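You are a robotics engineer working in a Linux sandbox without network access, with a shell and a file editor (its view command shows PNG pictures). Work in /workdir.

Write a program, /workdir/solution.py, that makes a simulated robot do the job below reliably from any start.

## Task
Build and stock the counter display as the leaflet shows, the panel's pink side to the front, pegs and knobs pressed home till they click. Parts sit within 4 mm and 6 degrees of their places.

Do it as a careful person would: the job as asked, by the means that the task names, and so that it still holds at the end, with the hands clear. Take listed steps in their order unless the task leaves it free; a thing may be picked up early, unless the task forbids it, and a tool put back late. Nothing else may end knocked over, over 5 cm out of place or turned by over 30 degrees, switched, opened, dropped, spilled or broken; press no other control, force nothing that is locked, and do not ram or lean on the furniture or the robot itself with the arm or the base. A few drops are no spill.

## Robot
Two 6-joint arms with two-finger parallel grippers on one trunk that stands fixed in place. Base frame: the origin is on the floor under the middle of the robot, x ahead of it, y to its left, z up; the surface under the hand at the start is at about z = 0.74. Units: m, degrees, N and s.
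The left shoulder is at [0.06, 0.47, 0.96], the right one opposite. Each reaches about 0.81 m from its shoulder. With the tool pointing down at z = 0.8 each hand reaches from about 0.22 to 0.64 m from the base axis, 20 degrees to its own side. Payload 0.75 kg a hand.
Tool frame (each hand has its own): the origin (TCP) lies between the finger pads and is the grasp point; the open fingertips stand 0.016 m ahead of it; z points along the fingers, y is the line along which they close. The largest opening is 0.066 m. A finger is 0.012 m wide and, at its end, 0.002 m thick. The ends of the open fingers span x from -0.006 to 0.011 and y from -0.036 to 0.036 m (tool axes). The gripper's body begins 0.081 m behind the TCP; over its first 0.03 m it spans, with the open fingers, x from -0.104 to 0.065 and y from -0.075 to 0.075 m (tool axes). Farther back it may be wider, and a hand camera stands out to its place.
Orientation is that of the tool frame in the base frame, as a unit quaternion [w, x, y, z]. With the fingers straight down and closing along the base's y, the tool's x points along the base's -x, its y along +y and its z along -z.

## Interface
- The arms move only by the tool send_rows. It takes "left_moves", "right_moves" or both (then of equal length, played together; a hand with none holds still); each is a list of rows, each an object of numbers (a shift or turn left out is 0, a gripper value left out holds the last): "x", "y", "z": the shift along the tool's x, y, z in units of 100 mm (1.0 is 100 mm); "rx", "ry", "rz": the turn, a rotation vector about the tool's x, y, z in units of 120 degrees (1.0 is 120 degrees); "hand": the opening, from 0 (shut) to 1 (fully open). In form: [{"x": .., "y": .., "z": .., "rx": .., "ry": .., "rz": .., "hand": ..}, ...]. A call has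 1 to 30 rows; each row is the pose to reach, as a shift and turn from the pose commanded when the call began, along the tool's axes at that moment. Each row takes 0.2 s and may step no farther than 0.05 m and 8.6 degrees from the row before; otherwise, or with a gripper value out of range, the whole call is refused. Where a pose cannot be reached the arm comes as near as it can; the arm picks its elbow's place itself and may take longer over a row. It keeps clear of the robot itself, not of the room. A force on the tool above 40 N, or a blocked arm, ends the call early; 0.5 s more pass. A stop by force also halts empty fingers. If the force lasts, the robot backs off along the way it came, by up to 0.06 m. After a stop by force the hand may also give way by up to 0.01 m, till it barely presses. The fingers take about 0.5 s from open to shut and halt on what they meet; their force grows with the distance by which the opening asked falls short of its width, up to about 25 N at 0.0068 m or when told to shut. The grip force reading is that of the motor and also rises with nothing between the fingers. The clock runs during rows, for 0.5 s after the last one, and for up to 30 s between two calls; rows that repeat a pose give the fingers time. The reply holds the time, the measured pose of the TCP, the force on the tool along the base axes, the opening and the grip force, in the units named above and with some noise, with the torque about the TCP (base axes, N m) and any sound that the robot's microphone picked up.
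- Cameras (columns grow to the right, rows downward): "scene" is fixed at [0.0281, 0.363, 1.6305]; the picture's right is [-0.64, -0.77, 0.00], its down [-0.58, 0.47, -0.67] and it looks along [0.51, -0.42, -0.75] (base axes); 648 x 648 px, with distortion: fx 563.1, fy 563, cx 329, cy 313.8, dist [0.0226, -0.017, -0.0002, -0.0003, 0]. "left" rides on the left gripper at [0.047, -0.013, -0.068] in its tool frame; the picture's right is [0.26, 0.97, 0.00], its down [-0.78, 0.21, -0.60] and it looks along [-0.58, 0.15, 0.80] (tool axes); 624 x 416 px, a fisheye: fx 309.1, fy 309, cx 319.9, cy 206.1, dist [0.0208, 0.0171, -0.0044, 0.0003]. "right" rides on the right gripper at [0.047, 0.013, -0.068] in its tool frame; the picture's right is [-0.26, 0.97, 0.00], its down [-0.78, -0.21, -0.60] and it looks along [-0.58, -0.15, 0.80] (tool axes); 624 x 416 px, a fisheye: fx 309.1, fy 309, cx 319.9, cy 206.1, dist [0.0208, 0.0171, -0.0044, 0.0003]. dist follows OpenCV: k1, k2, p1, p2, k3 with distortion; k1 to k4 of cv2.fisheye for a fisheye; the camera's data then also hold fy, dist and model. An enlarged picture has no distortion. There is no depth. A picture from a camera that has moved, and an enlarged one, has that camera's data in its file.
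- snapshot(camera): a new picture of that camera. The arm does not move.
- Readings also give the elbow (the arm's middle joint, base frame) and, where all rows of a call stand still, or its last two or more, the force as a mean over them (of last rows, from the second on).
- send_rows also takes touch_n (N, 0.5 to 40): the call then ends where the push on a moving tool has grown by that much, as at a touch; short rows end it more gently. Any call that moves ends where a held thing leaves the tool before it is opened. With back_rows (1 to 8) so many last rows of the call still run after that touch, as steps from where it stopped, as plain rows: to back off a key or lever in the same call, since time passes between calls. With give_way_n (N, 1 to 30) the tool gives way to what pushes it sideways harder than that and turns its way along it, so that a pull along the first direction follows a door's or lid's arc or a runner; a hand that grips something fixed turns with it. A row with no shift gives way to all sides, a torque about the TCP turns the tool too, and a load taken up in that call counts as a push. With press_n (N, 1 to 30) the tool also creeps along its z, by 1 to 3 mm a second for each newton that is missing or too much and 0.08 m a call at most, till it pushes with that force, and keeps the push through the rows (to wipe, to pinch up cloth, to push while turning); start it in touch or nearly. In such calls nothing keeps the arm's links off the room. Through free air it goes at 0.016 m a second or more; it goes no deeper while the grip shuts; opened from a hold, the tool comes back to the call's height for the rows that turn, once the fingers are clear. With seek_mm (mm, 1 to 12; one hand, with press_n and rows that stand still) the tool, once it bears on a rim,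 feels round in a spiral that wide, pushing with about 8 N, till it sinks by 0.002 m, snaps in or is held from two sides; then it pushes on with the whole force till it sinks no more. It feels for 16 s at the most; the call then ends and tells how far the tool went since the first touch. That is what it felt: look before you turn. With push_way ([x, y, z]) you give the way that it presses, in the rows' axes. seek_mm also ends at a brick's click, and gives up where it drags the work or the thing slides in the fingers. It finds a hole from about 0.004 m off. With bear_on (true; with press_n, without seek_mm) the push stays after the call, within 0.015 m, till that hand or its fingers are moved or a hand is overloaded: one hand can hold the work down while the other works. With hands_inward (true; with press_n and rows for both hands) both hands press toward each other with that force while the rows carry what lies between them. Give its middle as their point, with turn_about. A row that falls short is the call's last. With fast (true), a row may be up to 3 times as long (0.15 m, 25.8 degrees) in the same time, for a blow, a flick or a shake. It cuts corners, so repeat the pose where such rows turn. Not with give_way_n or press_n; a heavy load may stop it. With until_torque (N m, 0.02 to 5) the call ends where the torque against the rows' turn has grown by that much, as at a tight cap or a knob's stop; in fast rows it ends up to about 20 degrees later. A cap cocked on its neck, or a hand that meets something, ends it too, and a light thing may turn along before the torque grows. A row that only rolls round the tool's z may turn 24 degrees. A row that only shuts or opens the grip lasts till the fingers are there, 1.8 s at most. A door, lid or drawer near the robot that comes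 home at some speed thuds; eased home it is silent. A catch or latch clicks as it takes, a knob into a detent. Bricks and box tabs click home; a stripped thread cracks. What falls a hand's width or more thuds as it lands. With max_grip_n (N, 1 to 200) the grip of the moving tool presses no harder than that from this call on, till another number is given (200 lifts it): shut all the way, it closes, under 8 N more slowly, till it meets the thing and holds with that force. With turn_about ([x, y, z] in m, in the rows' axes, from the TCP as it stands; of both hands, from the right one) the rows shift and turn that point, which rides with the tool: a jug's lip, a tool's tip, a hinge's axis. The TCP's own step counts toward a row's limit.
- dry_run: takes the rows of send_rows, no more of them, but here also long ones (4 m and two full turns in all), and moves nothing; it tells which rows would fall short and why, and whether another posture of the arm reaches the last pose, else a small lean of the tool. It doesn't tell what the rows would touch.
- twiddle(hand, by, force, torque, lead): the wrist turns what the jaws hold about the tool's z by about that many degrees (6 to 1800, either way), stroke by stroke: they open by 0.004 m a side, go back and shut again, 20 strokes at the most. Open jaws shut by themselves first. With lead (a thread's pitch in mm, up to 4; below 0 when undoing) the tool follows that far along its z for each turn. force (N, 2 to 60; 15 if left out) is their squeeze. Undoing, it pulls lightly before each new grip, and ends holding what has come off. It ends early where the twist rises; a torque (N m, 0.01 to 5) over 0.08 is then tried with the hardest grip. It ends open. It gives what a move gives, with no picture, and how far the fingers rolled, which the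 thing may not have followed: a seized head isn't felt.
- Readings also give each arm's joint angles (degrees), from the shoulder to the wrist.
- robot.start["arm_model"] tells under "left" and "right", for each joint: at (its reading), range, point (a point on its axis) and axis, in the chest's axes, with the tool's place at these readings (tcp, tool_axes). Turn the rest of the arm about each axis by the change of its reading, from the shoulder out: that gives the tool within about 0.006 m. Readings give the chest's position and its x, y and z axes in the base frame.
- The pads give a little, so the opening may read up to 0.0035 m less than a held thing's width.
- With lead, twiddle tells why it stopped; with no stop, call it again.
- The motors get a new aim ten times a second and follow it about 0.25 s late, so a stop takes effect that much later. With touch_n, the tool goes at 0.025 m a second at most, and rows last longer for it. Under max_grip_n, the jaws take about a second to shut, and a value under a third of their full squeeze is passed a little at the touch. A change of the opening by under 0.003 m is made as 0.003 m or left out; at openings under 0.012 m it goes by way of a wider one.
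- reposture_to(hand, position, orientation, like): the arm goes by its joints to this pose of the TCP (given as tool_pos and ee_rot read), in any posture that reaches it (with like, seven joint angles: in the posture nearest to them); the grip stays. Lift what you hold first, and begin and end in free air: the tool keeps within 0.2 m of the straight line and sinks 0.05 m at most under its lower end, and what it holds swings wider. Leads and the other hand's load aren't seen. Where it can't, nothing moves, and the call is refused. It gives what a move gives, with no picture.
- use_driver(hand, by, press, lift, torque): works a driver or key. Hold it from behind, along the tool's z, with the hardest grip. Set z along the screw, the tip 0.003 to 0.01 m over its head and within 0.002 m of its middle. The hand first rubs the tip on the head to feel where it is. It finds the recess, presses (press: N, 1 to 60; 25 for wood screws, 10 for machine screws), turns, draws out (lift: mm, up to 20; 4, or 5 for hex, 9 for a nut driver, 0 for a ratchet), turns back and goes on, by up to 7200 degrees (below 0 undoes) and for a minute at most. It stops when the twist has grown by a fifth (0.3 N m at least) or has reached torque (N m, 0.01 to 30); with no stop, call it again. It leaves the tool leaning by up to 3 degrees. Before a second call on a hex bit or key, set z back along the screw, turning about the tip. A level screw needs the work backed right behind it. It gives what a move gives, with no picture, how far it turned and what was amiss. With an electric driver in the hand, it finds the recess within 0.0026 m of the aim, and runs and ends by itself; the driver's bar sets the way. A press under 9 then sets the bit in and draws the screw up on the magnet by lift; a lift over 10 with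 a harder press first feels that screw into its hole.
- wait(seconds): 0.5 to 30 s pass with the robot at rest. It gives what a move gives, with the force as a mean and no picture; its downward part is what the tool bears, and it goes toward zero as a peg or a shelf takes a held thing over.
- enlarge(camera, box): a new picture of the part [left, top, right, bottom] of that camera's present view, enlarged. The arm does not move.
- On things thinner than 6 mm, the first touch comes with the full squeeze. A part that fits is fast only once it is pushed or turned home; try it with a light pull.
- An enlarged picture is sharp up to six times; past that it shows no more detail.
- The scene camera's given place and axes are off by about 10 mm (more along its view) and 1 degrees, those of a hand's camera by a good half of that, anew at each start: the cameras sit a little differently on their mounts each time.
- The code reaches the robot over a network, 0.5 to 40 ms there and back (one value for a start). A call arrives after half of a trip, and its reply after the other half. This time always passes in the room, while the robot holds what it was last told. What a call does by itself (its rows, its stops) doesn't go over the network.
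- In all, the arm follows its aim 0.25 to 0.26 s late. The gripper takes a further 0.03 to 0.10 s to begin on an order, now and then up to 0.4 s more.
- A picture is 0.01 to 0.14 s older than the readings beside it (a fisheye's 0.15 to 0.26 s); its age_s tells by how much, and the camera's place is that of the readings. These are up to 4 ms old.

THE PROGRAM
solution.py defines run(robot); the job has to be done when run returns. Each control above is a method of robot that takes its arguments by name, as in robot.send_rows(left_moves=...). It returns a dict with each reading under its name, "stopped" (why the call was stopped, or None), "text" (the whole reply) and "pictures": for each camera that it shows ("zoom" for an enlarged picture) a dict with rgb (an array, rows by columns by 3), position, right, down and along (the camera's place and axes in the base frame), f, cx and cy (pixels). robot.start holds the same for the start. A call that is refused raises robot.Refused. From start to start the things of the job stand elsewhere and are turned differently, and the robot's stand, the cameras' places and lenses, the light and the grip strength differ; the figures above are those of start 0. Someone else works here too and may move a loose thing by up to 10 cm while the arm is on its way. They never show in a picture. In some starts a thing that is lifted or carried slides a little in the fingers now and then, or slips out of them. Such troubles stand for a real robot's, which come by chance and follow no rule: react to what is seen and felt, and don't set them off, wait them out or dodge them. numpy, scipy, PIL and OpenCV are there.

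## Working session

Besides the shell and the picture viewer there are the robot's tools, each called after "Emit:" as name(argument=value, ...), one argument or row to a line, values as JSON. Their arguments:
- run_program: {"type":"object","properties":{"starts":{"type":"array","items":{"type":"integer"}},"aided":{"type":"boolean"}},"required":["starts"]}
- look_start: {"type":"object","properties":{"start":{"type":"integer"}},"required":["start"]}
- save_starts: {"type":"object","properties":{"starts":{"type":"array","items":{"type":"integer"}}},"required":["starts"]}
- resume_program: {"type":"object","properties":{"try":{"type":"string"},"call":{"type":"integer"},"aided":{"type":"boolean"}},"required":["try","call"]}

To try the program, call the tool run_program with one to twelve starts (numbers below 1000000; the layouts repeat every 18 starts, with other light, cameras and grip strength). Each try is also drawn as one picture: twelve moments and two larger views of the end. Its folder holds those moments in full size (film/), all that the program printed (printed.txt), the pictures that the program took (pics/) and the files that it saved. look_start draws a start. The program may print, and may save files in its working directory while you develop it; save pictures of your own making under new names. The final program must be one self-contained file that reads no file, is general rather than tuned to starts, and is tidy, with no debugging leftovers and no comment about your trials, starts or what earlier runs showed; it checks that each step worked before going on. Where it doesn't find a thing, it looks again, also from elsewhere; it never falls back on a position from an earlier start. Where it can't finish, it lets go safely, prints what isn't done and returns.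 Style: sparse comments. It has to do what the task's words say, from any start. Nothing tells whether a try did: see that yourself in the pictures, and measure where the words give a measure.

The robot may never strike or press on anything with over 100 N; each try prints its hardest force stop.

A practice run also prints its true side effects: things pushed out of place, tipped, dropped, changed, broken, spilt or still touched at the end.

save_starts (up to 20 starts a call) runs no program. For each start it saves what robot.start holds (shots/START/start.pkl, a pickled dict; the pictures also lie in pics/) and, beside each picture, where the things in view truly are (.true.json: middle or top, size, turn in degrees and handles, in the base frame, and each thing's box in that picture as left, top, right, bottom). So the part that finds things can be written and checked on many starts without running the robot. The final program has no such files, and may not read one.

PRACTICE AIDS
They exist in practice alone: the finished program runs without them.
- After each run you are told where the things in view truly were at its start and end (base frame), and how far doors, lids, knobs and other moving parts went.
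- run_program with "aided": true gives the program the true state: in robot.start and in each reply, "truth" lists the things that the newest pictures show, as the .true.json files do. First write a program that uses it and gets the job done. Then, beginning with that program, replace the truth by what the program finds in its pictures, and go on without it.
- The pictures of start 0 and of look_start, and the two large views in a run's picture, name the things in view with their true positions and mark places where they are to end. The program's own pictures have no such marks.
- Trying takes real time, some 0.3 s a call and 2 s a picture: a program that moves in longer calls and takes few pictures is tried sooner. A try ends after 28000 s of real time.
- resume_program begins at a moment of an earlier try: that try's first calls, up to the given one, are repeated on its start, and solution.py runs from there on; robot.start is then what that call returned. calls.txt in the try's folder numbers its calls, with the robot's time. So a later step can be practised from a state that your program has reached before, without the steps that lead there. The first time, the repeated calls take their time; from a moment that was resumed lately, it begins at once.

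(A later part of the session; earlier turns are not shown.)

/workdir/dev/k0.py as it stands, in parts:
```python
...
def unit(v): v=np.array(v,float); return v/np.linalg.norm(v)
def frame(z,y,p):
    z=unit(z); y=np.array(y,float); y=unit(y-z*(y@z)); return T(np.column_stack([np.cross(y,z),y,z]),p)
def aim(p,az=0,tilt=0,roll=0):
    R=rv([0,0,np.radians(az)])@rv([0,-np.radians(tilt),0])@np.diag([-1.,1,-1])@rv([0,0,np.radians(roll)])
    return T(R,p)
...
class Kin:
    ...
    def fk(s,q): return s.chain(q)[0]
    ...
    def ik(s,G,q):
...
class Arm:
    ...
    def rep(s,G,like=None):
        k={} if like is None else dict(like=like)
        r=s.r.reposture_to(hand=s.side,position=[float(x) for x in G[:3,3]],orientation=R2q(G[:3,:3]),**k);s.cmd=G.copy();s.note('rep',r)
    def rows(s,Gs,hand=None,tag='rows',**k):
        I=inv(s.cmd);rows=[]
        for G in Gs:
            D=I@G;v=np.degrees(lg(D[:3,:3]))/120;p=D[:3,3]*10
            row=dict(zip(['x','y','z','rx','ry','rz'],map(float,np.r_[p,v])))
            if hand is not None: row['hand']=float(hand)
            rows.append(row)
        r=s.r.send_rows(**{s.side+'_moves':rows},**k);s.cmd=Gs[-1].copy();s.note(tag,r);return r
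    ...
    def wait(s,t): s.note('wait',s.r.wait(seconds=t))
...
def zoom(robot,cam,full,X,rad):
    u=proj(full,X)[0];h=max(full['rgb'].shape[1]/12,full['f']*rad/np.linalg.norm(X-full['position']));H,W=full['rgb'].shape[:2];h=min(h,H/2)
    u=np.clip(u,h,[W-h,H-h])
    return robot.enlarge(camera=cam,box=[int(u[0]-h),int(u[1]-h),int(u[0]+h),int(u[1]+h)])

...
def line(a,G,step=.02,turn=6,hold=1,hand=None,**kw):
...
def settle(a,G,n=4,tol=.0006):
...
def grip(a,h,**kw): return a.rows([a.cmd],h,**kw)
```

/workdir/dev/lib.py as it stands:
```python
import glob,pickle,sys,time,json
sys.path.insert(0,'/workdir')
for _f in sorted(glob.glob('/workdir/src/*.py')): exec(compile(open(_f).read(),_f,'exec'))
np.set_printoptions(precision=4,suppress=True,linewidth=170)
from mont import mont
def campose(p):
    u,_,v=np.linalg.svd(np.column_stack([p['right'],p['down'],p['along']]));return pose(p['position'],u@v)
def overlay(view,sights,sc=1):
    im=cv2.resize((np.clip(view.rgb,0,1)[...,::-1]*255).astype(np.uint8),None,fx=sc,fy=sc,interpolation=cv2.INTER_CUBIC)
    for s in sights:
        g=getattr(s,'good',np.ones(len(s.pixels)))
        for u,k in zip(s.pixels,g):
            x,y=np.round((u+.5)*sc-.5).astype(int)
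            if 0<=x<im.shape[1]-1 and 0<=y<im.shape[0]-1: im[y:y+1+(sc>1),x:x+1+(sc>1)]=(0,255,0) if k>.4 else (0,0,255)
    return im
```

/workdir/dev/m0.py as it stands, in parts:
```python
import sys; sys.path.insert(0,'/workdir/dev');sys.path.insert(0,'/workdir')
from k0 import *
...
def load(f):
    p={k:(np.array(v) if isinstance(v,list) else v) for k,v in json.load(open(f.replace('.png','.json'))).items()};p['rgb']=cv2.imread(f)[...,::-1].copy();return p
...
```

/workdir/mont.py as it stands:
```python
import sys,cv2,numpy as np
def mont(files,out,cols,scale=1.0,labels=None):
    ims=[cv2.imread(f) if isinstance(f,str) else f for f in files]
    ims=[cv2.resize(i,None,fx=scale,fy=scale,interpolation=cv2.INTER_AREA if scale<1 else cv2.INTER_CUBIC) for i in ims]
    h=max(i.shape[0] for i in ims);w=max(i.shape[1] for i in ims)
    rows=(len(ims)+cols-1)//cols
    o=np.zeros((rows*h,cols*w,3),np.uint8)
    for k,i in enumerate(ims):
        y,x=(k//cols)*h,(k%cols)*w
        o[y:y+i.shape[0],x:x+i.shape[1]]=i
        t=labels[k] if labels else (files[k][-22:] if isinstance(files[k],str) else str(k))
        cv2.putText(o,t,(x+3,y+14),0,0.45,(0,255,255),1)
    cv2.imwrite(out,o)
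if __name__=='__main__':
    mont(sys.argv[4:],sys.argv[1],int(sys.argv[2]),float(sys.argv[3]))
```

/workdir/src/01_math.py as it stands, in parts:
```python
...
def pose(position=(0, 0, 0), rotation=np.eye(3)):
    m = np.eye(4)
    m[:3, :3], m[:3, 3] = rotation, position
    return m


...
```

View /workdir/start0/pics/000_scene.png

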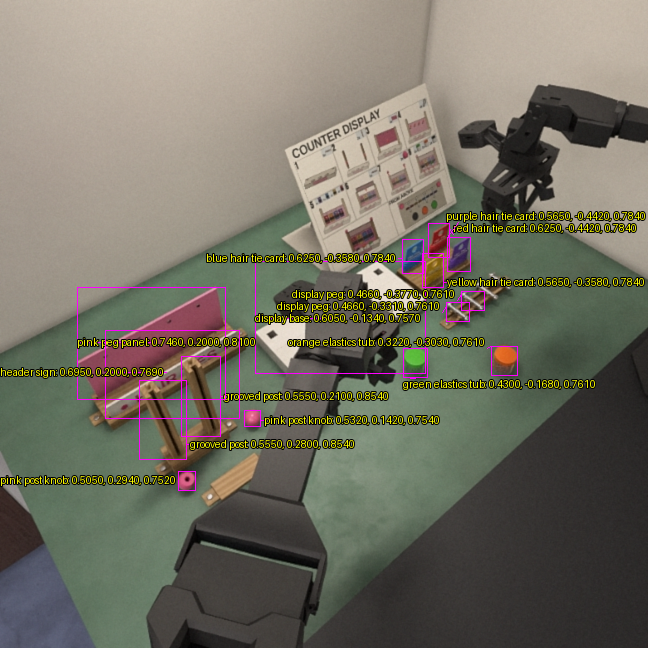

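```bash
cd /workdir; ls runs runs/003_start3 runs/003_start3/pics | head -80; cd dev; python3 c1.py 17 2>&1 | tail -56
```

```text
runs:
002_start1
003_start3
004_start0
005_start0
006_start0
006_start1
007_start0
008_start17
008_start3

runs/003_start3:
calls.txt
film
film.png
pics
printed.txt
solution.py

runs/003_start3/pics:
000_left.json
000_left.png
000_right.json
000_right.png
000_scene.json
000_scene.png
001_zoom.json
001_zoom.png
002_zoom.json
002_zoom.png
003_zoom.json
003_zoom.png
004_zoom.json
004_zoom.png
005_zoom.json
005_zoom.png
006_zoom.json
006_zoom.png
007_zoom.json
007_zoom.png
008_zoom.json
008_zoom.png
009_zoom.json
009_zoom.png
{'scene': array([0.8944, 1.    , 1.0045]), 'left': array([0.954, 1.   , 1.   ]), 'right': array([0.941, 1.   , 0.973])}
0 scene 0.82/307 0.74/129 0.79/121 0.79/115 0.79/129 [3.9 2.  0.7] [-0.45  1.41  0.18] sd 3.37 0.33
1 scene 0.68/321 - 0.39/34 - - [ 3.9 -2.8 -1.6] [-0.67  1.35  0.08] sd 4.56 0.18
2 scene 0.66/80 0.70/387 0.65/304 0.87/141 - [2.3 3.1 5.2] [-0.42  1.34  0.53] sd 4.47 0.27
3 scene - 0.08/4 0.67/213 0.91/508 0.92/537 [-0.1  4.9 -6.4] [-0.41  1.53  0.44] sd 2.66 0.37
4 scene 0.00/0 - - - - [0. 0. 0.] [0. 0. 0.] sd 8.0 0.09
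5 scene - - - - - [0. 0. 0.] [0. 0. 0.] sd 8.0 0.0
6 scene - - - 0.90/264 0.76/85 [  1.6   3.6 -12.5] [-0.44  1.53  0.24] sd 6.27 0.18
7 scene 0.83/92 - - - - [5.4 1.6 4.3] [-0.49  1.35  0.31] sd 7.35 0.13
8 left 0.82/347 0.79/81 0.51/75 0.51/145 0.69/175 [ 2.5 -4.6 -9.1] [-0.34 -0.76  0.88] sd 0.96 0.26
9 left 0.49/247 0.93/175 0.41/39 0.44/67 0.62/92 [ 7.8 -2.3 -9.1] [ 0.2  -1.54  0.69] sd 0.81 0.26
10 left 0.60/294 0.83/179 0.69/141 0.88/243 0.88/172 [ 8.3 -0.4 -6.2] [ 0.3  -1.77  0.11] sd 0.5 0.28
11 left 0.55/216 0.64/104 0.64/110 0.52/163 0.35/77 [ 5.4 -7.1 -9.2] [-0.78 -1.14  0.33] sd 1.03 0.27
12 left 0.57/214 - - - - [-1.7 14.4 -5.1] [2.1  0.23 1.56] sd 2.13 0.1
13 left 0.57/330 0.72/46 0.68/98 0.75/207 - [ 2.5 -4.3 -7.3] [-0.77 -0.71  0.87] sd 0.51 0.23
14 left 0.59/275 0.94/178 0.73/119 0.85/33 0.76/19 [ 4.9 -2.7 -6.5] [-0.38 -1.09  0.46] sd 0.75 0.23
15 left 0.56/212 0.95/69 0.62/103 0.62/215 0.64/204 [12.2  2.2 -4. ] [ 0.66 -2.18 -0.19] sd 0.91 0.26
16 left 0.76/315 0.98/82 0.84/29 1.00/18 - [-1.4  0.3 -5.4] [ 0.05 -0.36  1.26] sd 0.76 0.17
17 left 0.68/382 0.94/118 0.74/122 - - [ 0.2  1.4 -7.1] [ 0.23 -0.1   1.05] sd 0.74 0.19
18 left 0.63/269 0.78/45 0.85/52 - - [-1.4  0.  -5.4] [0.25 0.15 1.44] sd 0.81 0.15
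19 left 0.60/234 0.47/9 0.31/10 0.54/123 0.52/9 [ 4.1 -4.3 -5. ] [-1.27 -0.94  0.57] sd 0.9 0.21
20 left 0.69/171 0.91/105 0.74/89 0.89/252 0.00/0 [ 0.2 -2.9 -4.3] [-0.38  0.01  0.41] sd 1.22 0.24
21 left 0.81/274 - - - - [-1.7  4.  -3.1] [ 0.51 -0.12  1.28] sd 2.24 0.11
22 left 0.65/303 0.58/69 0.71/104 0.99/157 - [-3.4 -3.  -7.3] [-0.41  0.28  1.35] sd 0.99 0.23
23 left 0.67/325 0.41/65 0.58/93 0.98/243 - [-4.5  1.  -5.7] [0.36 0.91 0.94] sd 1.06 0.24
24 left 0.59/220 0.76/41 - - - [-0.9  3.5 -5.6] [0.67 0.17 1.32] sd 1.03 0.13
25 left 0.66/267 0.63/63 0.58/32 - - [-3.2  1.2 -5.9] [0.28 0.26 1.33] sd 1.19 0.16
26 left 0.65/311 0.94/155 0.37/53 0.47/82 0.18/18 [ 5.9 -4.5 -7.6] [-0.38 -1.4   0.38] sd 0.84 0.26
27 left 0.61/256 0.81/44 0.54/45 0.88/269 0.90/314 [ 3.3 -6.2 -5. ] [-0.97 -0.46  0.74] sd 0.76 0.25
28 left 0.41/127 - - - - [0. 0. 0.] [0. 0. 0.] sd 8.0 0.1
29 left 0.84/290 0.92/11 - - - [-2.1 -0.5 -3.4] [0.03 0.29 1.18] sd 1.6 0.13
30 right 0.55/304 0.53/76 0.45/42 - - [0.7 0.6 9. ] [-0.28 -0.21  2.47] sd 0.84 0.18
31 right 0.58/333 0.59/85 0.38/75 1.00/27 - [ 2.2  3.4 12.5] [ 0.16 -1.42  2.23] sd 0.77 0.22
32 right 0.47/251 0.82/156 0.36/64 0.01/1 0.06/5 [ 3.5  1.9 12.7] [-0.66 -1.27  2.19] sd 0.93 0.27
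33 right 0.57/302 0.45/46 0.58/50 - - [ 2.2 11.  13.4] [ 1.17 -1.5   1.62] sd 0.99 0.17
34 right 0.58/340 0.58/99 0.32/42 0.60/162 0.62/131 [10.6  3.4  6.5] [-0.86 -1.27  1.6 ] sd 0.69 0.27
35 right 0.41/196 0.70/80 0.35/27 0.75/11 - [6.8 4.6 7. ] [ 0.41 -0.97  3.12] sd 6.05 0.24
36 right 0.53/206 0.55/78 0.45/61 0.74/212 0.75/163 [ 0.4 10.3  6.7] [ 0.63 -1.35  2.29] sd 1.09 0.26
37 right 0.60/234 0.20/17 0.09/2 - 0.47/36 [ 5.  -0.4 10. ] [ 0.11 -1.04  2.19] sd 1.72 0.19
38 right 0.58/341 0.73/133 0.42/78 0.50/152 0.55/137 [ 7.5  4.  10.9] [-0.35 -1.22  1.61] sd 0.7 0.27
39 right 0.52/204 0.83/150 0.49/78 0.43/73 0.00/0 [ 3.9 -1.6 11.7] [-0.65 -1.04  2.  ] sd 1.64 0.26
40 right 0.54/210 0.50/14 - - - [6.9 2.1 8.7] [ 0.17 -1.51  2.13] sd 0.8 0.14
41 right 0.57/252 0.68/93 0.27/35 0.57/118 0.58/100 [6.  2.9 9.2] [-0.71 -1.63  2.01] sd 0.57 0.26
42 right 0.39/212 0.41/21 0.36/21 - - [0. 0. 0.] [0. 0. 0.] sd 8.0 0.22
43 right 0.65/296 0.85/88 0.43/29 - - [4.1 1.5 8.7] [-0.19 -1.37  2.53] sd 1.16 0.16
44 right 0.50/205 0.59/80 0.24/38 0.48/80 0.57/98 [8.5 3.2 8.2] [-1.05 -1.45  1.83] sd 0.7 0.27
45 right 0.52/303 0.70/112 0.42/51 0.73/223 0.72/165 [9.1 6.7 9.7] [-0.48 -2.58  2.01] sd 0.57 0.26
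46 right 0.74/354 0.48/55 0.40/29 - 0.41/13 [-3.3 -0.4 11. ] [0.13 0.32 1.69] sd 1.51 0.2
47 right 0.58/316 0.17/15 0.24/42 0.66/213 0.58/108 [9.  2.6 6. ] [-0.41 -1.48  2.11] sd 0.79 0.25
48 right 0.70/337 0.76/70 0.39/56 0.78/106 - [4.7 0.6 8. ] [-0.11 -1.29  2.44] sd 0.99 0.22
49 right 0.51/292 0.56/69 0.35/26 0.00/0 - [8.8 9.2 6.9] [ 0.06 -1.58  1.74] sd 1.02 0.21
50 right 0.68/252 - 0.09/1 - - [ 2.2 -0.9  8.9] [ 0.25 -0.81  1.99] sd 2.01 0.11
51 right 0.40/226 0.70/117 0.33/49 - 0.56/25 [10.  12.3  2.1] [ 1.01 -1.86  2.81] sd 4.22 0.26
```

```bash
cd /workdir; python3 mont.py v/z.png 3 0.75 runs/003_start3/pics/00[1-9]_zoom.png; cd dev; python3 -c "
from lib import *
ims=pickle.load(open('/tmp/ims.pkl','rb'))
mont([ims[i] for i in (8,10,15,30,34,42)],'/workdir/v/a.png',2,1)"; ls ../v
```

```text
a.png
b.png
c.png
z.png
```

View /workdir/v/z.png

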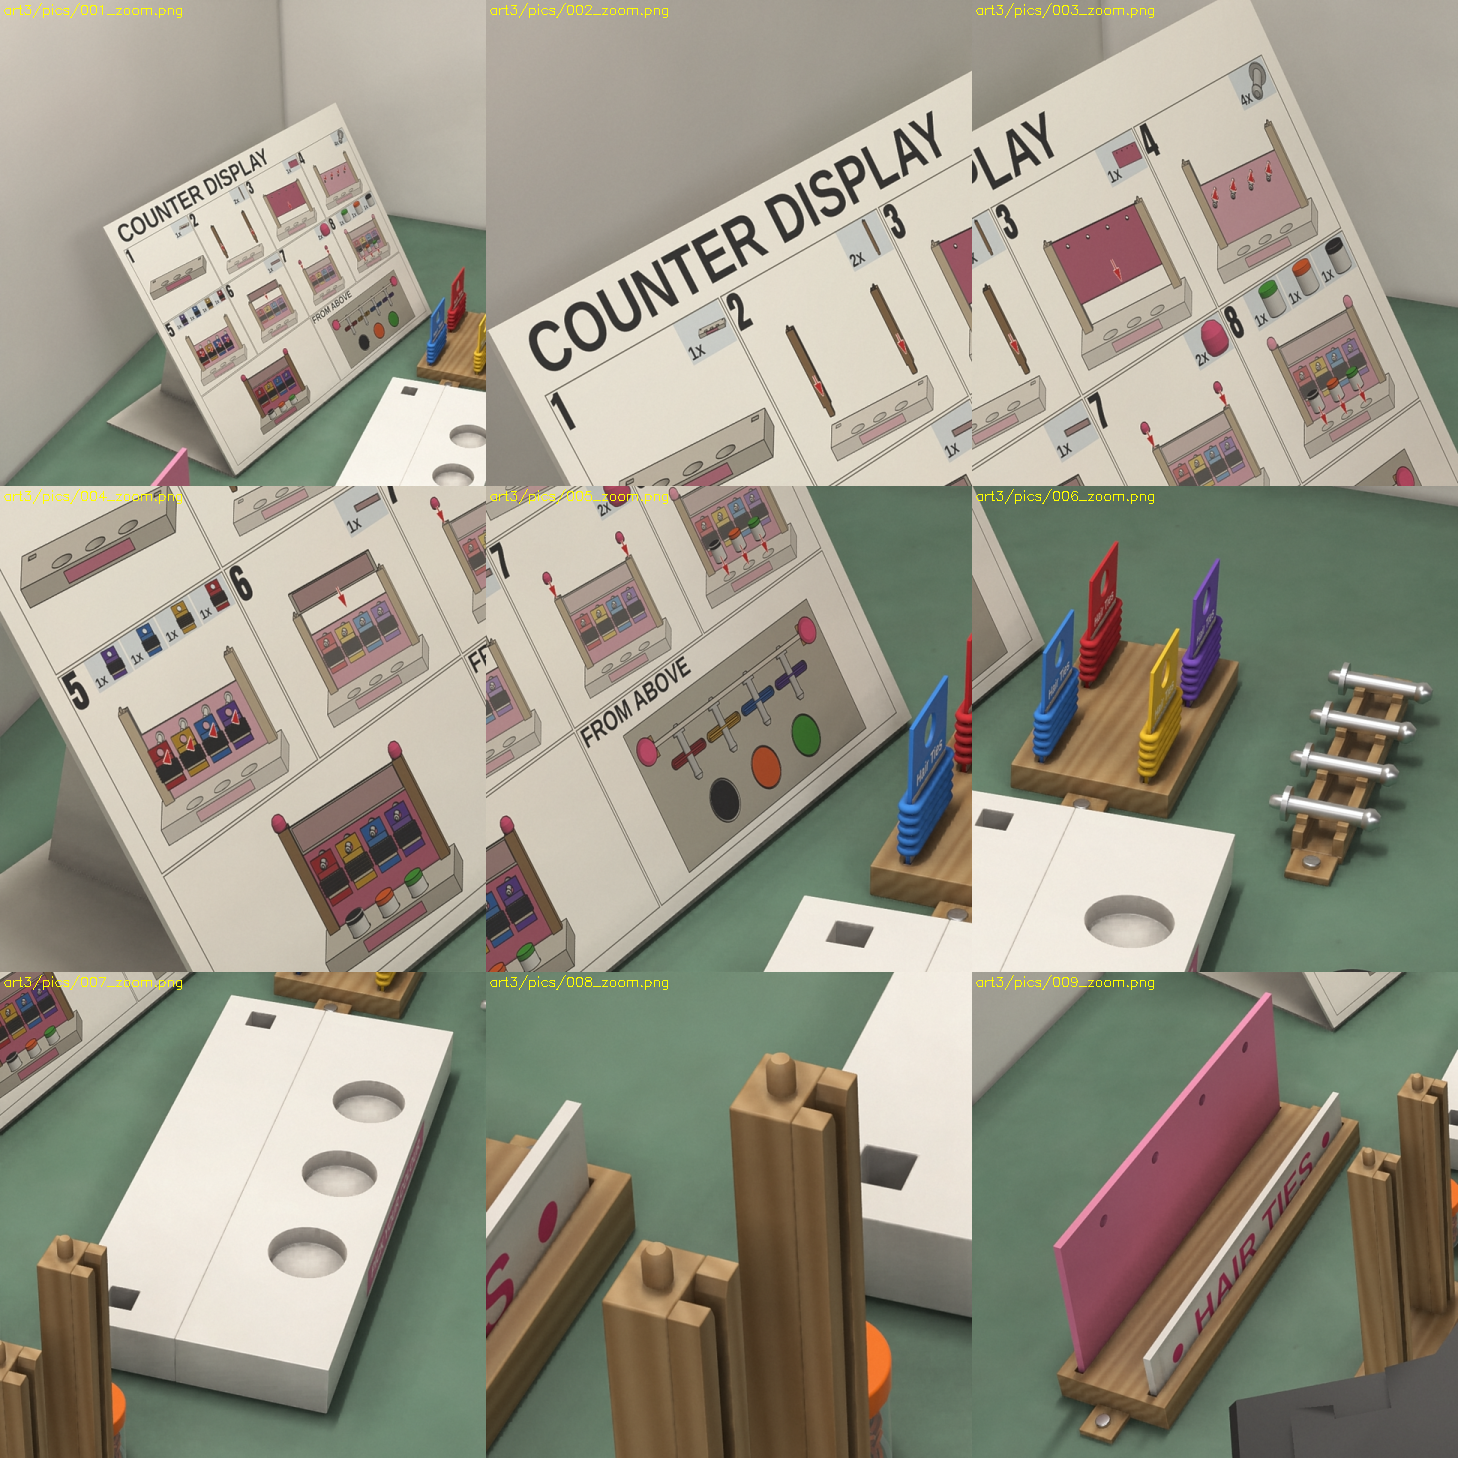

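View /workdir/v/a.png

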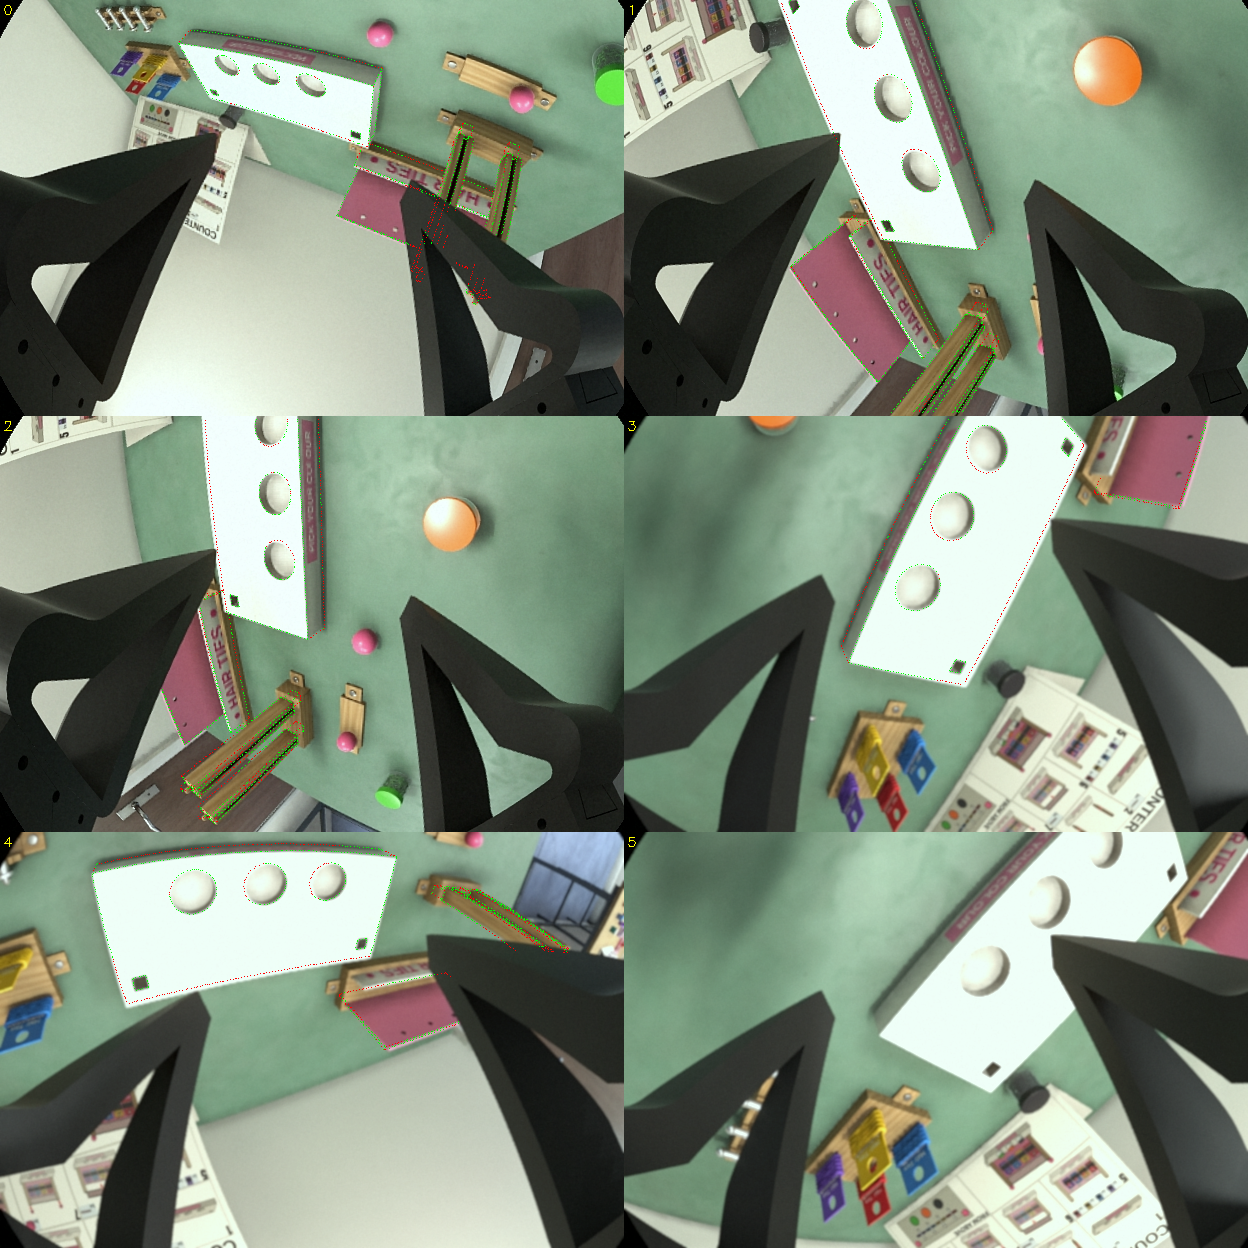

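```bash
cd /workdir; cat tab.py; python3 - <<'E'
import json,glob
for s in range(18):
    d={}
    for f in glob.glob(f'shots/{s}/pics/*.true.json'):
        j=json.load(open(f))
        j=j if isinstance(j,list) else j.get('things',j)
        for t in j:
            d[t['name'],tuple(t.get('middle',t.get('centre',t.get('top',[0]))))]=t
    if s==3: print(list(d.values())[0])
    print(s,' | '.join(f"{n.split()[0 if 'tub' in n else -1]} {c[0]:.3f},{c[1]:.3f}"+(f",y{t.get('turn',t.get('yaw'))}" if 'base' in n else '') for (n,c),t in sorted(d.items()) if any(k in n for k in('base','tub','knob'))))
E
```

```text
import json,pickle,collections
rows=collections.defaultdict(list)
for s in range(18):
    seen={}
    for c in ['scene','left','right']:
        for t in json.load(open(f'shots/{s}/pics/000_{c}.true.json'))['things']:
            seen[(t['name'],tuple(t['centre']))]=t
    for t in seen.values(): rows[t['name']].append((s,t))
    d=pickle.load(open(f'shots/{s}/start.pkl','rb'))
    p=d['pictures']
    print(s,p['scene']['position'],p['scene']['along'],p['scene']['f'],p['scene']['rgb'].shape,p['left']['f'],p['left']['rgb'].shape,p['right']['f'],d['left_tool_pos'],d['right_tool_pos'],d['chest position'],d['arm_model']['left']['point'][1],d['arm_model']['right']['point'][1])
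for n,l in rows.items():
    print(n)
    for s,t in l: print('  ',s,t['centre'],t['size'],t['yaw'],t['tilt'],{k:v for k,v in t.items() if k not in('name','centre','size','yaw','tilt','foot_top_z','box')})
0 black 0.466,0.053 | base 0.605,-0.134,y-91.0 | green 0.430,-0.168 | orange 0.322,-0.303 | knob 0.505,0.294 | knob 0.532,0.142
1 black 0.281,-0.274 | base 0.576,-0.110,y-88.0 | green 0.403,-0.005 | orange 0.363,-0.170 | knob 0.474,0.348 | knob 0.522,0.101
2 black 0.367,-0.210 | base 0.587,-0.096,y92.0 | green 0.455,0.006 | orange 0.333,-0.005 | knob 0.457,0.200 | knob 0.461,0.350
{'name': 'display base', 'centre': [0.566, -0.106, 0.757], 'size': [0.33, 0.15, 0.034], 'yaw': -87.0, 'tilt': 0, 'foot_top_z': [0.74, 0.774], 'box': [-45, 68, -4, 160]}
3 black 0.410,-0.153 | base 0.566,-0.106,y-87.0 | green 0.328,-0.154 | orange 0.589,0.129 | knob 0.361,0.002 | knob 0.460,0.248
4 black 0.659,-0.135 | base 0.416,-0.096,y19.0 | green 0.541,0.079 | orange 0.388,0.100 | knob 0.450,0.068 | knob 0.479,0.280
5 black 0.337,0.014 | base 0.585,-0.051,y-91.0 | green 0.339,0.194 | orange 0.682,-0.354 | knob 0.416,0.014 | knob 0.444,0.238
6 black 0.393,0.206 | base 0.577,-0.071,y90.0 | green 0.393,0.123 | orange 0.376,-0.051 | knob 0.427,0.019 | knob 0.460,0.248
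7 black 0.414,-0.186 | base 0.593,-0.125,y-93.0 | green 0.570,0.105 | orange 0.426,-0.077 | knob 0.457,0.197 | knob 0.457,0.251
8 black 0.612,0.084 | base 0.581,-0.136,y-88.0 | green 0.398,0.326 | orange 0.452,-0.024 | knob 0.450,0.242 | knob 0.455,0.185
9 black 0.516,0.097 | base 0.640,-0.129,y98.0 | green 0.375,-0.324 | orange 0.503,-0.260 | knob 0.402,0.293 | knob 0.458,0.104
10 black 0.360,-0.265 | base 0.531,-0.116,y85.0 | green 0.398,0.005 | orange 0.381,-0.408 | knob 0.327,0.016 | knob 0.460,0.248
11 black 0.362,0.131 | base 0.354,-0.033,y-180.0 | green 0.615,0.180 | orange 0.392,-0.160 | knob 0.464,0.235 | knob 0.504,0.343
12 black 0.421,-0.162 | base 0.605,-0.123,y-84.0 | green 0.296,-0.088 | orange 0.455,-0.254 | knob 0.348,0.211 | knob 0.459,0.196
13 black 0.348,-0.373 | base 0.547,-0.081,y-74.0 | green 0.358,-0.065 | orange 0.344,-0.209 | knob 0.378,0.301 | knob 0.443,0.202
14 black 0.321,-0.280 | base 0.579,-0.111,y-82.0 | green 0.337,0.090 | orange 0.714,-0.351 | knob 0.466,0.296 | knob 0.589,0.119
15 black 0.370,0.037 | base 0.585,-0.077,y-89.0 | green 0.373,-0.049 | orange 0.366,-0.358 | knob 0.443,0.246 | knob 0.450,0.326
16 black 0.428,0.070 | base 0.557,-0.015,y-89.0 | green 0.345,-0.297 | orange 0.351,0.000 | knob 0.446,0.381 | knob 0.456,0.180
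17 black 0.723,-0.232 | base 0.581,-0.085,y-90.0 | green 0.376,0.312 | orange 0.360,-0.066 | knob 0.444,0.078 | knob 0.460,0.248
```

```bash
cd /workdir; cat > solution.py <<'E'
import sys; sys.path.insert(0,'/workdir/dev')
from k0 import *
def run(robot):
    log=[];L=Arm(robot,'left',log);R=Arm(robot,'right',log)
    sc=robot.start['pictures']['scene'];pics=[]
    print(sc['position'],sc['f'])
    def keep(r,tag):
        p=list(r['pictures'].values())[0];pics.append(dict(p,tag=tag,left=dict(q=L.q,pose=L.pose,w=L.w),right=dict(q=R.q,pose=R.pose,w=R.w)));return p
    L.rep(aim([.3,.62,1.05],20,10))
    p=np.array([.42,-.15,1.08]);d=unit(p-sc['position'])
    h=unit(np.cross(d,[0,0,1]));u=np.cross(h,d)
    for tag,axis in (('x',0),('y',1)):
      for sg in (1,-1):
        best=None
        for a in np.radians(np.arange(0,360,15)):
            z=h*np.cos(a)+u*np.sin(a)
            G=frame(z,sg*d if axis else np.cross(z,sg*d),p)
            for q0 in (R.k.at,R.k.at+[0,0,0,1,0,1],R.k.at+[0,0,0,-1,0,-1]):
                q,e=R.k.ik(G,q0)
                c=abs(q[3])*.3+abs(q[4])*.3-z[1]
                if e<1e-4 and q[2]>.4 and (best is None or c<best[0]): best=(c,G,q)
        try:
            R.rep(best[1],like=[float(x) for x in np.insert(np.degrees(best[2]),2,0)]);line(R,best[1])
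            keep(zoom(robot,'scene',sc,p-.08*R.pose[:3,2],.14),tag+str(sg)+'big')
            keep(zoom(robot,'scene',sc,p-.02*R.pose[:3,2],.05),tag+str(sg))
        except robot.Refused as e: print(e)
    for a in (R,L):
        s=1 if a is L else -1
        a.rep(aim([.5,.55*s,1.15],20*s,85,180*0))
        for w in (1,.75,.5,.25,0):
            grip(a,w);a.wait(.5);keep(robot.snapshot(camera=a.side),f'{a.side}{w}')
            if w in(0,.5): keep(robot.enlarge(camera=a.side,box=[220,90,420,223]),f'{a.side}z{w}')
    pickle.dump(pics,open('/workdir/data/grip.pkl','wb'))
    R.rep(aim([.45,-.2,.95],30,15));line(R,aim([.542,-.159,.82],30,15));settle(R,aim([.542,-.159,.82],30,15))
    robot.snapshot(camera='right')
    line(R,aim([.542,-.159,.782],30,15),step=.008);robot.snapshot(camera='right');print(R.pose[:3,3],R.F)
    for x in (.51,.48,.45,.43):
        line(R,aim([x,-.159,.782],30,15),step=.008);print(R.pose[:3,3],R.F)
    robot.snapshot(camera='right')
    line(R,aim([.44,-.159,.9],30,15))
    robot.snapshot(camera='scene')
E
```

```text
(no output)
```

Emit:
run_program(
  starts=[17],
)

```text
start 17: the program ran to its end; ended at 48 s after 55 calls; force stops 0; side effects: none; picture: runs/009_start17/film.png
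truly, at the start (base frame, m): display base middle [0.581, -0.085, 0.757], turned -90.0 degrees; grooved post middle [0.555, 0.28, 0.854], turned -180.0 degrees; grooved post middle [0.555, 0.21, 0.854], turned -180.0 degrees; pink peg panel middle [0.746, 0.2, 0.81], turned -90.0 degrees; header sign middle [0.695, 0.2, 0.769], turned -90.0 degrees; red hair tie card middle [0.625, -0.442, 0.784], turned -90.0 degrees; yellow hair tie card middle [0.565, -0.358, 0.784], turned -90.0 degrees; blue hair tie card middle [0.625, -0.358, 0.784], turned -90.0 degrees; purple hair tie card middle [0.565, -0.442, 0.784], turned -90.0 degrees; black elastics tub middle [0.723, -0.232, 0.761], turned -128.0 degrees; orange elastics tub middle [0.36, -0.066, 0.761], turned -84.0 degrees; green elastics tub middle [0.376, 0.312, 0.761], turned 134.0 degrees; pink post knob middle [0.46, 0.248, 0.76], turned -90.0 degrees; pink post knob middle [0.444, 0.078, 0.752], turned 52.0 degrees; display peg middle [0.466, -0.331, 0.761], turned -90.0 degrees; display peg middle [0.466, -0.377, 0.761], turned -90.0 degrees
truly, at the end (base frame, m): display base middle [0.576, -0.086, 0.757], turned -92.0 degrees; grooved post middle [0.555, 0.28, 0.854], turned -180.0 degrees; grooved post middle [0.555, 0.21, 0.854], turned -180.0 degrees; pink peg panel middle [0.746, 0.2, 0.81], turned -90.0 degrees; header sign middle [0.695, 0.2, 0.769], turned -90.0 degrees; red hair tie card middle [0.625, -0.442, 0.784], turned -90.0 degrees; yellow hair tie card middle [0.565, -0.358, 0.784], turned -90.0 degrees; blue hair tie card middle [0.625, -0.358, 0.784], turned -90.0 degrees; purple hair tie card middle [0.565, -0.442, 0.784], turned -90.0 degrees; black elastics tub middle [0.723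, -0.232, 0.761], turned -128.0 degrees; orange elastics tub middle [0.36, -0.066, 0.761], turned -84.0 degrees; green elastics tub middle [0.376, 0.312, 0.761], turned 134.0 degrees; pink post knob middle [0.46, 0.248, 0.76], turned -90.0 degrees; pink post knob middle [0.444, 0.078, 0.752], turned 52.0 degrees; display peg middle [0.466, -0.331, 0.761], turned -90.0 degrees; display peg middle [0.466, -0.377, 0.761], turned -90.0 degrees
[ 0.1246 -0.4378  2.1799] 668.6
it found no way there; nothing moved
it found no way there; nothing moved
it found no way there; nothing moved
it found no way there; nothing moved
[ 0.5413 -0.1597  0.7821] [-3.1 -1.5  4.9]
[ 0.5167 -0.1609  0.7884] [22.1 10.6 -5.3]
[ 0.4798 -0.159   0.781 ] [14.6 10.9 -6.9]
[ 0.4492 -0.1597  0.7804] [11.7  9.  -7.2]
[ 0.4305 -0.1595  0.7815] [11.7  9.6 -7.1]
```

```bash
cd /workdir; ls runs/009_start17/pics/*.png; cat runs/009_start17/calls.txt | cut -c1-150 | head -12; python3 mont.py v/z.png 3 0.8 $(ls runs/009_start17/pics/*.png | tail -11 | sed -n '1p;3p;4p;6p;7p;8p;9p;10p;11p')
```

```text
runs/009_start17/pics/000_left.png
runs/009_start17/pics/000_right.png
runs/009_start17/pics/000_scene.png
runs/009_start17/pics/010_right.png
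runs/009_start17/pics/013_right.png
runs/009_start17/pics/017_right.png
runs/009_start17/pics/018_zoom.png
runs/009_start17/pics/021_right.png
runs/009_start17/pics/024_right.png
runs/009_start17/pics/025_zoom.png
runs/009_start17/pics/030_left.png
runs/009_start17/pics/033_left.png
runs/009_start17/pics/037_left.png
runs/009_start17/pics/038_zoom.png
runs/009_start17/pics/041_left.png
runs/009_start17/pics/044_left.png
runs/009_start17/pics/045_zoom.png
runs/009_start17/pics/051_right.png
runs/009_start17/pics/054_right.png
runs/009_start17/pics/060_right.png
runs/009_start17/pics/062_scene.png
1 2.4 s reposture_to
2 6.7 s reposture_to
3 7.4 s send_rows
4 8.4 s wait
5 8.4 s snapshot
6 9.3 s send_rows
7 10.3 s wait
8 10.3 s snapshot
9 11.3 s send_rows
10 12.3 s wait
11 12.3 s snapshot
12 12.3 s enlarge
```

View /workdir/v/z.png

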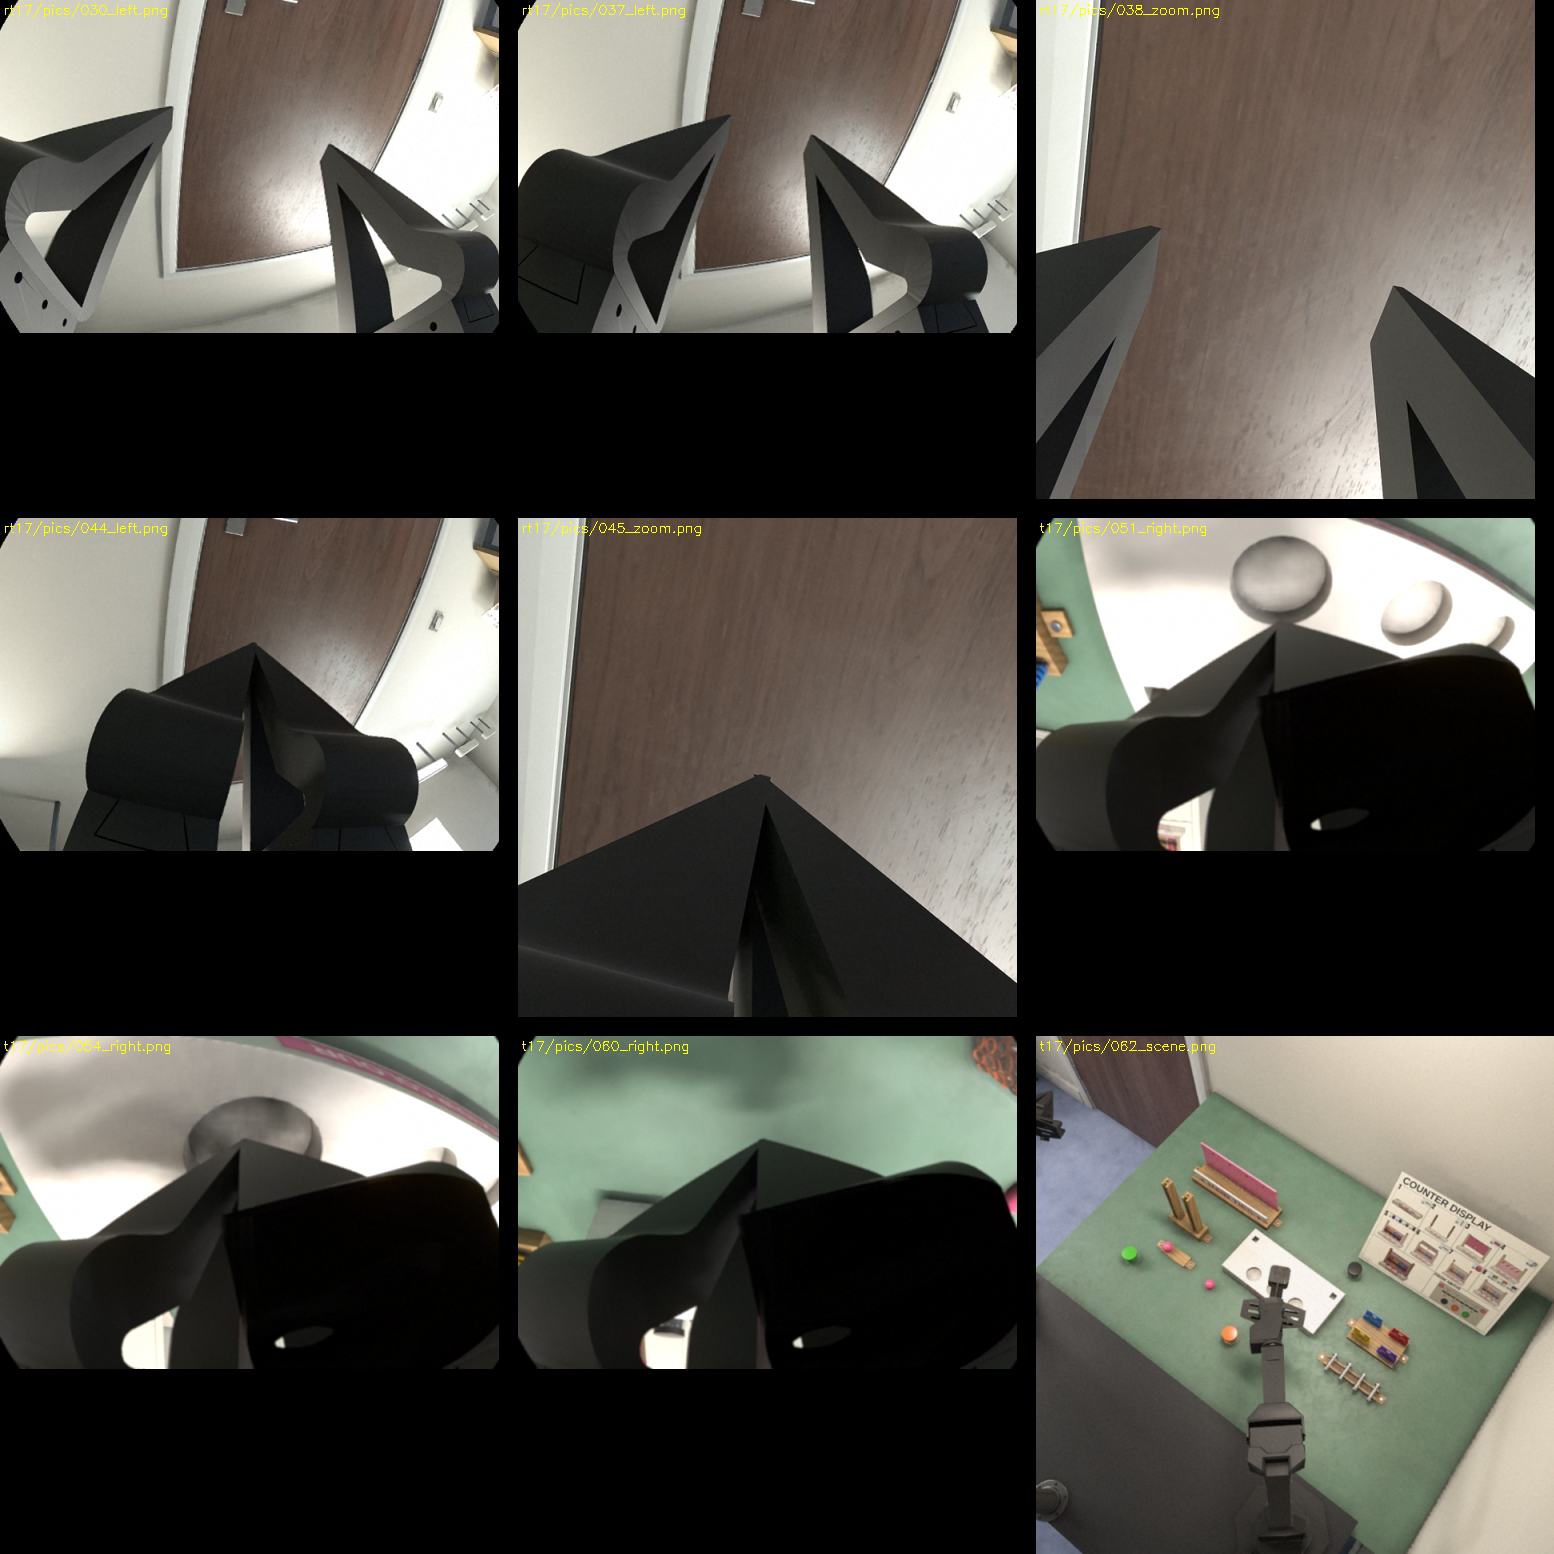

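```bash
cd /workdir; cat > solution.py <<'E'
import sys; sys.path.insert(0,'/workdir/dev')
from k0 import *
def run(robot):
    log=[];L=Arm(robot,'left',log);R=Arm(robot,'right',log)
    sc=robot.start['pictures']['scene'];pics=[]
    def keep(r,tag):
        p=list(r['pictures'].values())[0];pics.append(dict(p,tag=tag,left=dict(q=L.q,pose=L.pose,w=L.w),right=dict(q=R.q,pose=R.pose,w=R.w)));return p
    p=np.array([.44,.05,1.15]);d=unit(p-sc['position'])
    h=unit(np.cross(d,[0,0,1]));u=np.cross(h,d)
    L.rep(aim([.3,.62,1.05],20,10))
    grip(R,.5)
    for tag,axis in (('x',0),('y',1)):
      for sg in (1,-1):
        best=None
        for a in np.radians(np.arange(0,360,15)):
            z=h*np.cos(a)+u*np.sin(a)
            G=frame(z,sg*d if axis else np.cross(z,sg*d),p)
            for q0 in (R.k.at,R.k.at+[0,0,0,1,0,1],R.k.at+[0,0,0,-1,0,-1]):
                q,e=R.k.ik(G,q0)
                c=abs(q[3])*.3+abs(q[4])*.3-z[1]+z[2]
                if e<1e-4 and q[2]>.4 and (best is None or c<best[0]): best=(c,G,q)
        print(tag,sg,np.degrees(best[2]).round())
        q0=R.q.copy();n=int(abs(best[2]-q0).max()/.06)+1
        Gs=[R.k.fk(q0+(best[2]-q0)*i/n) for i in range(1,n+1)]
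        for i in range(0,n,30): R.rows(Gs[i:i+30])
        line(R,best[1]);print(np.degrees(R.q).round(),R.pose[:3,3])
        keep(zoom(robot,'scene',sc,p-.10*R.pose[:3,2],.15),tag+str(sg)+'big')
        keep(zoom(robot,'scene',sc,p-.02*R.pose[:3,2],.05),tag+str(sg))
    for a in (R,L):
        s=1 if a is L else -1
        a.rep(aim([.45,.4*s,1.0],0,20))
        for w in (1,.75,.5,.25,0):
            grip(a,w);a.wait(.5);keep(robot.snapshot(camera=a.side),f'{a.side}{w}')
            keep(robot.enlarge(camera=a.side,box=[160,60,480,273]),f'{a.side}z{w}')
    pickle.dump(pics,open('/workdir/data/grip0.pkl','wb'))
    L.rep(aim([.3,.62,1.05],20,10))
    G=lambda x,z:aim([x,-.133,z],90,10,0)
    grip(R,.5)
    R.rep(G(.48,.95));line(R,G(.5365,.82));settle(R,G(.5365,.82));print(R.pose[:3,3],np.degrees(R.q))
    robot.snapshot(camera='right')
    line(R,G(.5365,.768),step=.008);robot.snapshot(camera='right');print(R.pose[:3,3],R.F)
    grip(R,0);print(R.w);z=R.pose[2,3]
    for x in (.52,.50,.485,.47):
        line(R,G(x,z),step=.004);print(R.pose[:3,3],R.F,R.w)
    robot.snapshot(camera='right');grip(R,.4)
    line(R,G(.47,.9))
    robot.snapshot(camera='scene')
E
```

```text
(no output)
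```

Emit:
run_program(
  starts=[0],
)

```text
start 0: the program ran to its end; ended at 96 s after 83 calls; force stops 0; side effects: none; picture: runs/010_start0/film.png
truly, at the start (base frame, m): display base middle [0.605, -0.134, 0.757], turned -91.0 degrees; grooved post middle [0.555, 0.28, 0.854], turned -180.0 degrees; grooved post middle [0.555, 0.21, 0.854], turned -180.0 degrees; pink peg panel middle [0.746, 0.2, 0.81], turned -90.0 degrees; header sign middle [0.695, 0.2, 0.769], turned -90.0 degrees; red hair tie card middle [0.625, -0.442, 0.784], turned -90.0 degrees; yellow hair tie card middle [0.565, -0.358, 0.784], turned -90.0 degrees; blue hair tie card middle [0.625, -0.358, 0.784], turned -90.0 degrees; purple hair tie card middle [0.565, -0.442, 0.784], turned -90.0 degrees; black elastics tub middle [0.466, 0.053, 0.761], turned 86.0 degrees; orange elastics tub middle [0.322, -0.303, 0.761], turned 94.0 degrees; green elastics tub middle [0.43, -0.168, 0.761], turned 79.0 degrees; pink post knob middle [0.505, 0.294, 0.752], turned -87.0 degrees; pink post knob middle [0.532, 0.142, 0.754], turned 82.0 degrees; display peg middle [0.466, -0.331, 0.761], turned -90.0 degrees; display peg middle [0.466, -0.377, 0.761], turned -90.0 degrees
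truly, at the end (base frame, m): display base middle [0.546, -0.135, 0.757], turned -85.0 degrees; grooved post middle [0.555, 0.28, 0.854], turned -180.0 degrees; grooved post middle [0.555, 0.21, 0.854], turned -180.0 degrees; pink peg panel middle [0.746, 0.2, 0.81], turned -90.0 degrees; header sign middle [0.695, 0.2, 0.769], turned -90.0 degrees; red hair tie card middle [0.625, -0.442, 0.784], turned -90.0 degrees; yellow hair tie card middle [0.565, -0.358, 0.784], turned -90.0 degrees; blue hair tie card middle [0.625, -0.358, 0.784], turned -90.0 degrees; purple hair tie card middle [0.565, -0.442, 0.784], turned -90.0 degrees; black elastics tub middle [0.466, 0.053, 0.761], turned 86.0 degrees; orange elastics tub middle [0.322, -0.303, 0.761], turned 94.0 degrees; green elastics tub middle [0.43, -0.168, 0.761], turned 79.0 degrees; pink post knob middle [0.505, 0.294, 0.752], turned -88.0 degrees; pink post knob middle [0.532, 0.142, 0.754], turned 82.0 degrees; display peg middle [0.466, -0.331, 0.761], turned -90.0 degrees; display peg middle [0.466, -0.377, 0.761], turned -90.0 degrees
x 1 [ 43.  35.  39.  41.  63. -85.]
[ 43.  35.  38.  41.  64. -85.] [0.4382 0.0491 1.1596]
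x -1 [43. 35. 39. 42. 63. 94.]
[43. 35. 37. 41. 64. 95.] [0.4397 0.0494 1.1616]
y 1 [ 46.  24.  64.  48.  36. 174.]
[ 46.  23.  64.  48.  36. 174.] [0.4387 0.0489 1.1583]
y -1 [43. 35. 39. 42. 63.  4.]
[43. 35. 38. 41. 64.  5.] [0.4387 0.0503 1.1565]
[ 0.5377 -0.1339  0.8197] [ 32.2  52.4  53.1   9.2  68.9 -60.4]
[ 0.5423 -0.1307  0.7807] [-11.6  -8.2  11.9]
0.0172
[ 0.5252 -0.1368  0.7821] [27.2 13.2 -6.7] 0.0139
[ 0.5065 -0.1393  0.7827] [25.6 11.6 -6.7] 0.013
[ 0.4932 -0.1397  0.7825] [24.1  9.6 -6.2] 0.013
[ 0.4782 -0.1399  0.7827] [24.  10.2 -6.1] 0.013
```

```bash
cd /workdir/dev; python3 -c "
from lib import *
P=pickle.load(open('/workdir/data/grip0.pkl','rb'))
for p in P[:8]:
    T=p['right']['pose'];C=campose(p);print(p['tag'],p['f'],p['right']['w'] , (inv(C)@T)[:3].round(3).tolist()) if 0 else None
" 2>&1 | tail -3; python3 -c "
from lib import *
P=pickle.load(open('/workdir/data/grip0.pkl','rb'))
g=lambda p:(255*(p['rgb'][...,::-1]/255.)**.6).astype(np.uint8)
mont([g(P[i]) for i in (0,2,4,1,3,5)],'/workdir/v/a.png',3,.9)
for p in P[:8]: print(p['tag'],p['f'],p['position'],p['right']['w'],p['right']['pose'][:3,3])"
```

```text
    return _nx.concatenate(arrays, 1)
           ~~~~~~~~~~~~~~~^^^^^^^^^^^
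ValueError: all the input array dimensions except for the concatenation axis must match exactly, but along dimension 0, the array at index 0 has size 1 and the array at index 1 has size 3
x1big 1544.8 [0.0281 0.363  1.6305] 0.033 [0.4382 0.0491 1.1596]
x1 3378.3 [0.0281 0.363  1.6305] 0.033 [0.4382 0.0491 1.1596]
x-1big 1541.5 [0.0281 0.363  1.6305] 0.033 [0.4397 0.0494 1.1616]
x-1 3378.3 [0.0281 0.363  1.6305] 0.033 [0.4397 0.0494 1.1616]
y1big 1543.7 [0.0281 0.363  1.6305] 0.033 [0.4387 0.0489 1.1583]
y1 3378.3 [0.0281 0.363  1.6305] 0.033 [0.4387 0.0489 1.1583]
y-1big 1541.5 [0.0281 0.363  1.6305] 0.033 [0.4387 0.0503 1.1565]
y-1 3378.3 [0.0281 0.363  1.6305] 0.033 [0.4387 0.0503 1.1565]
```

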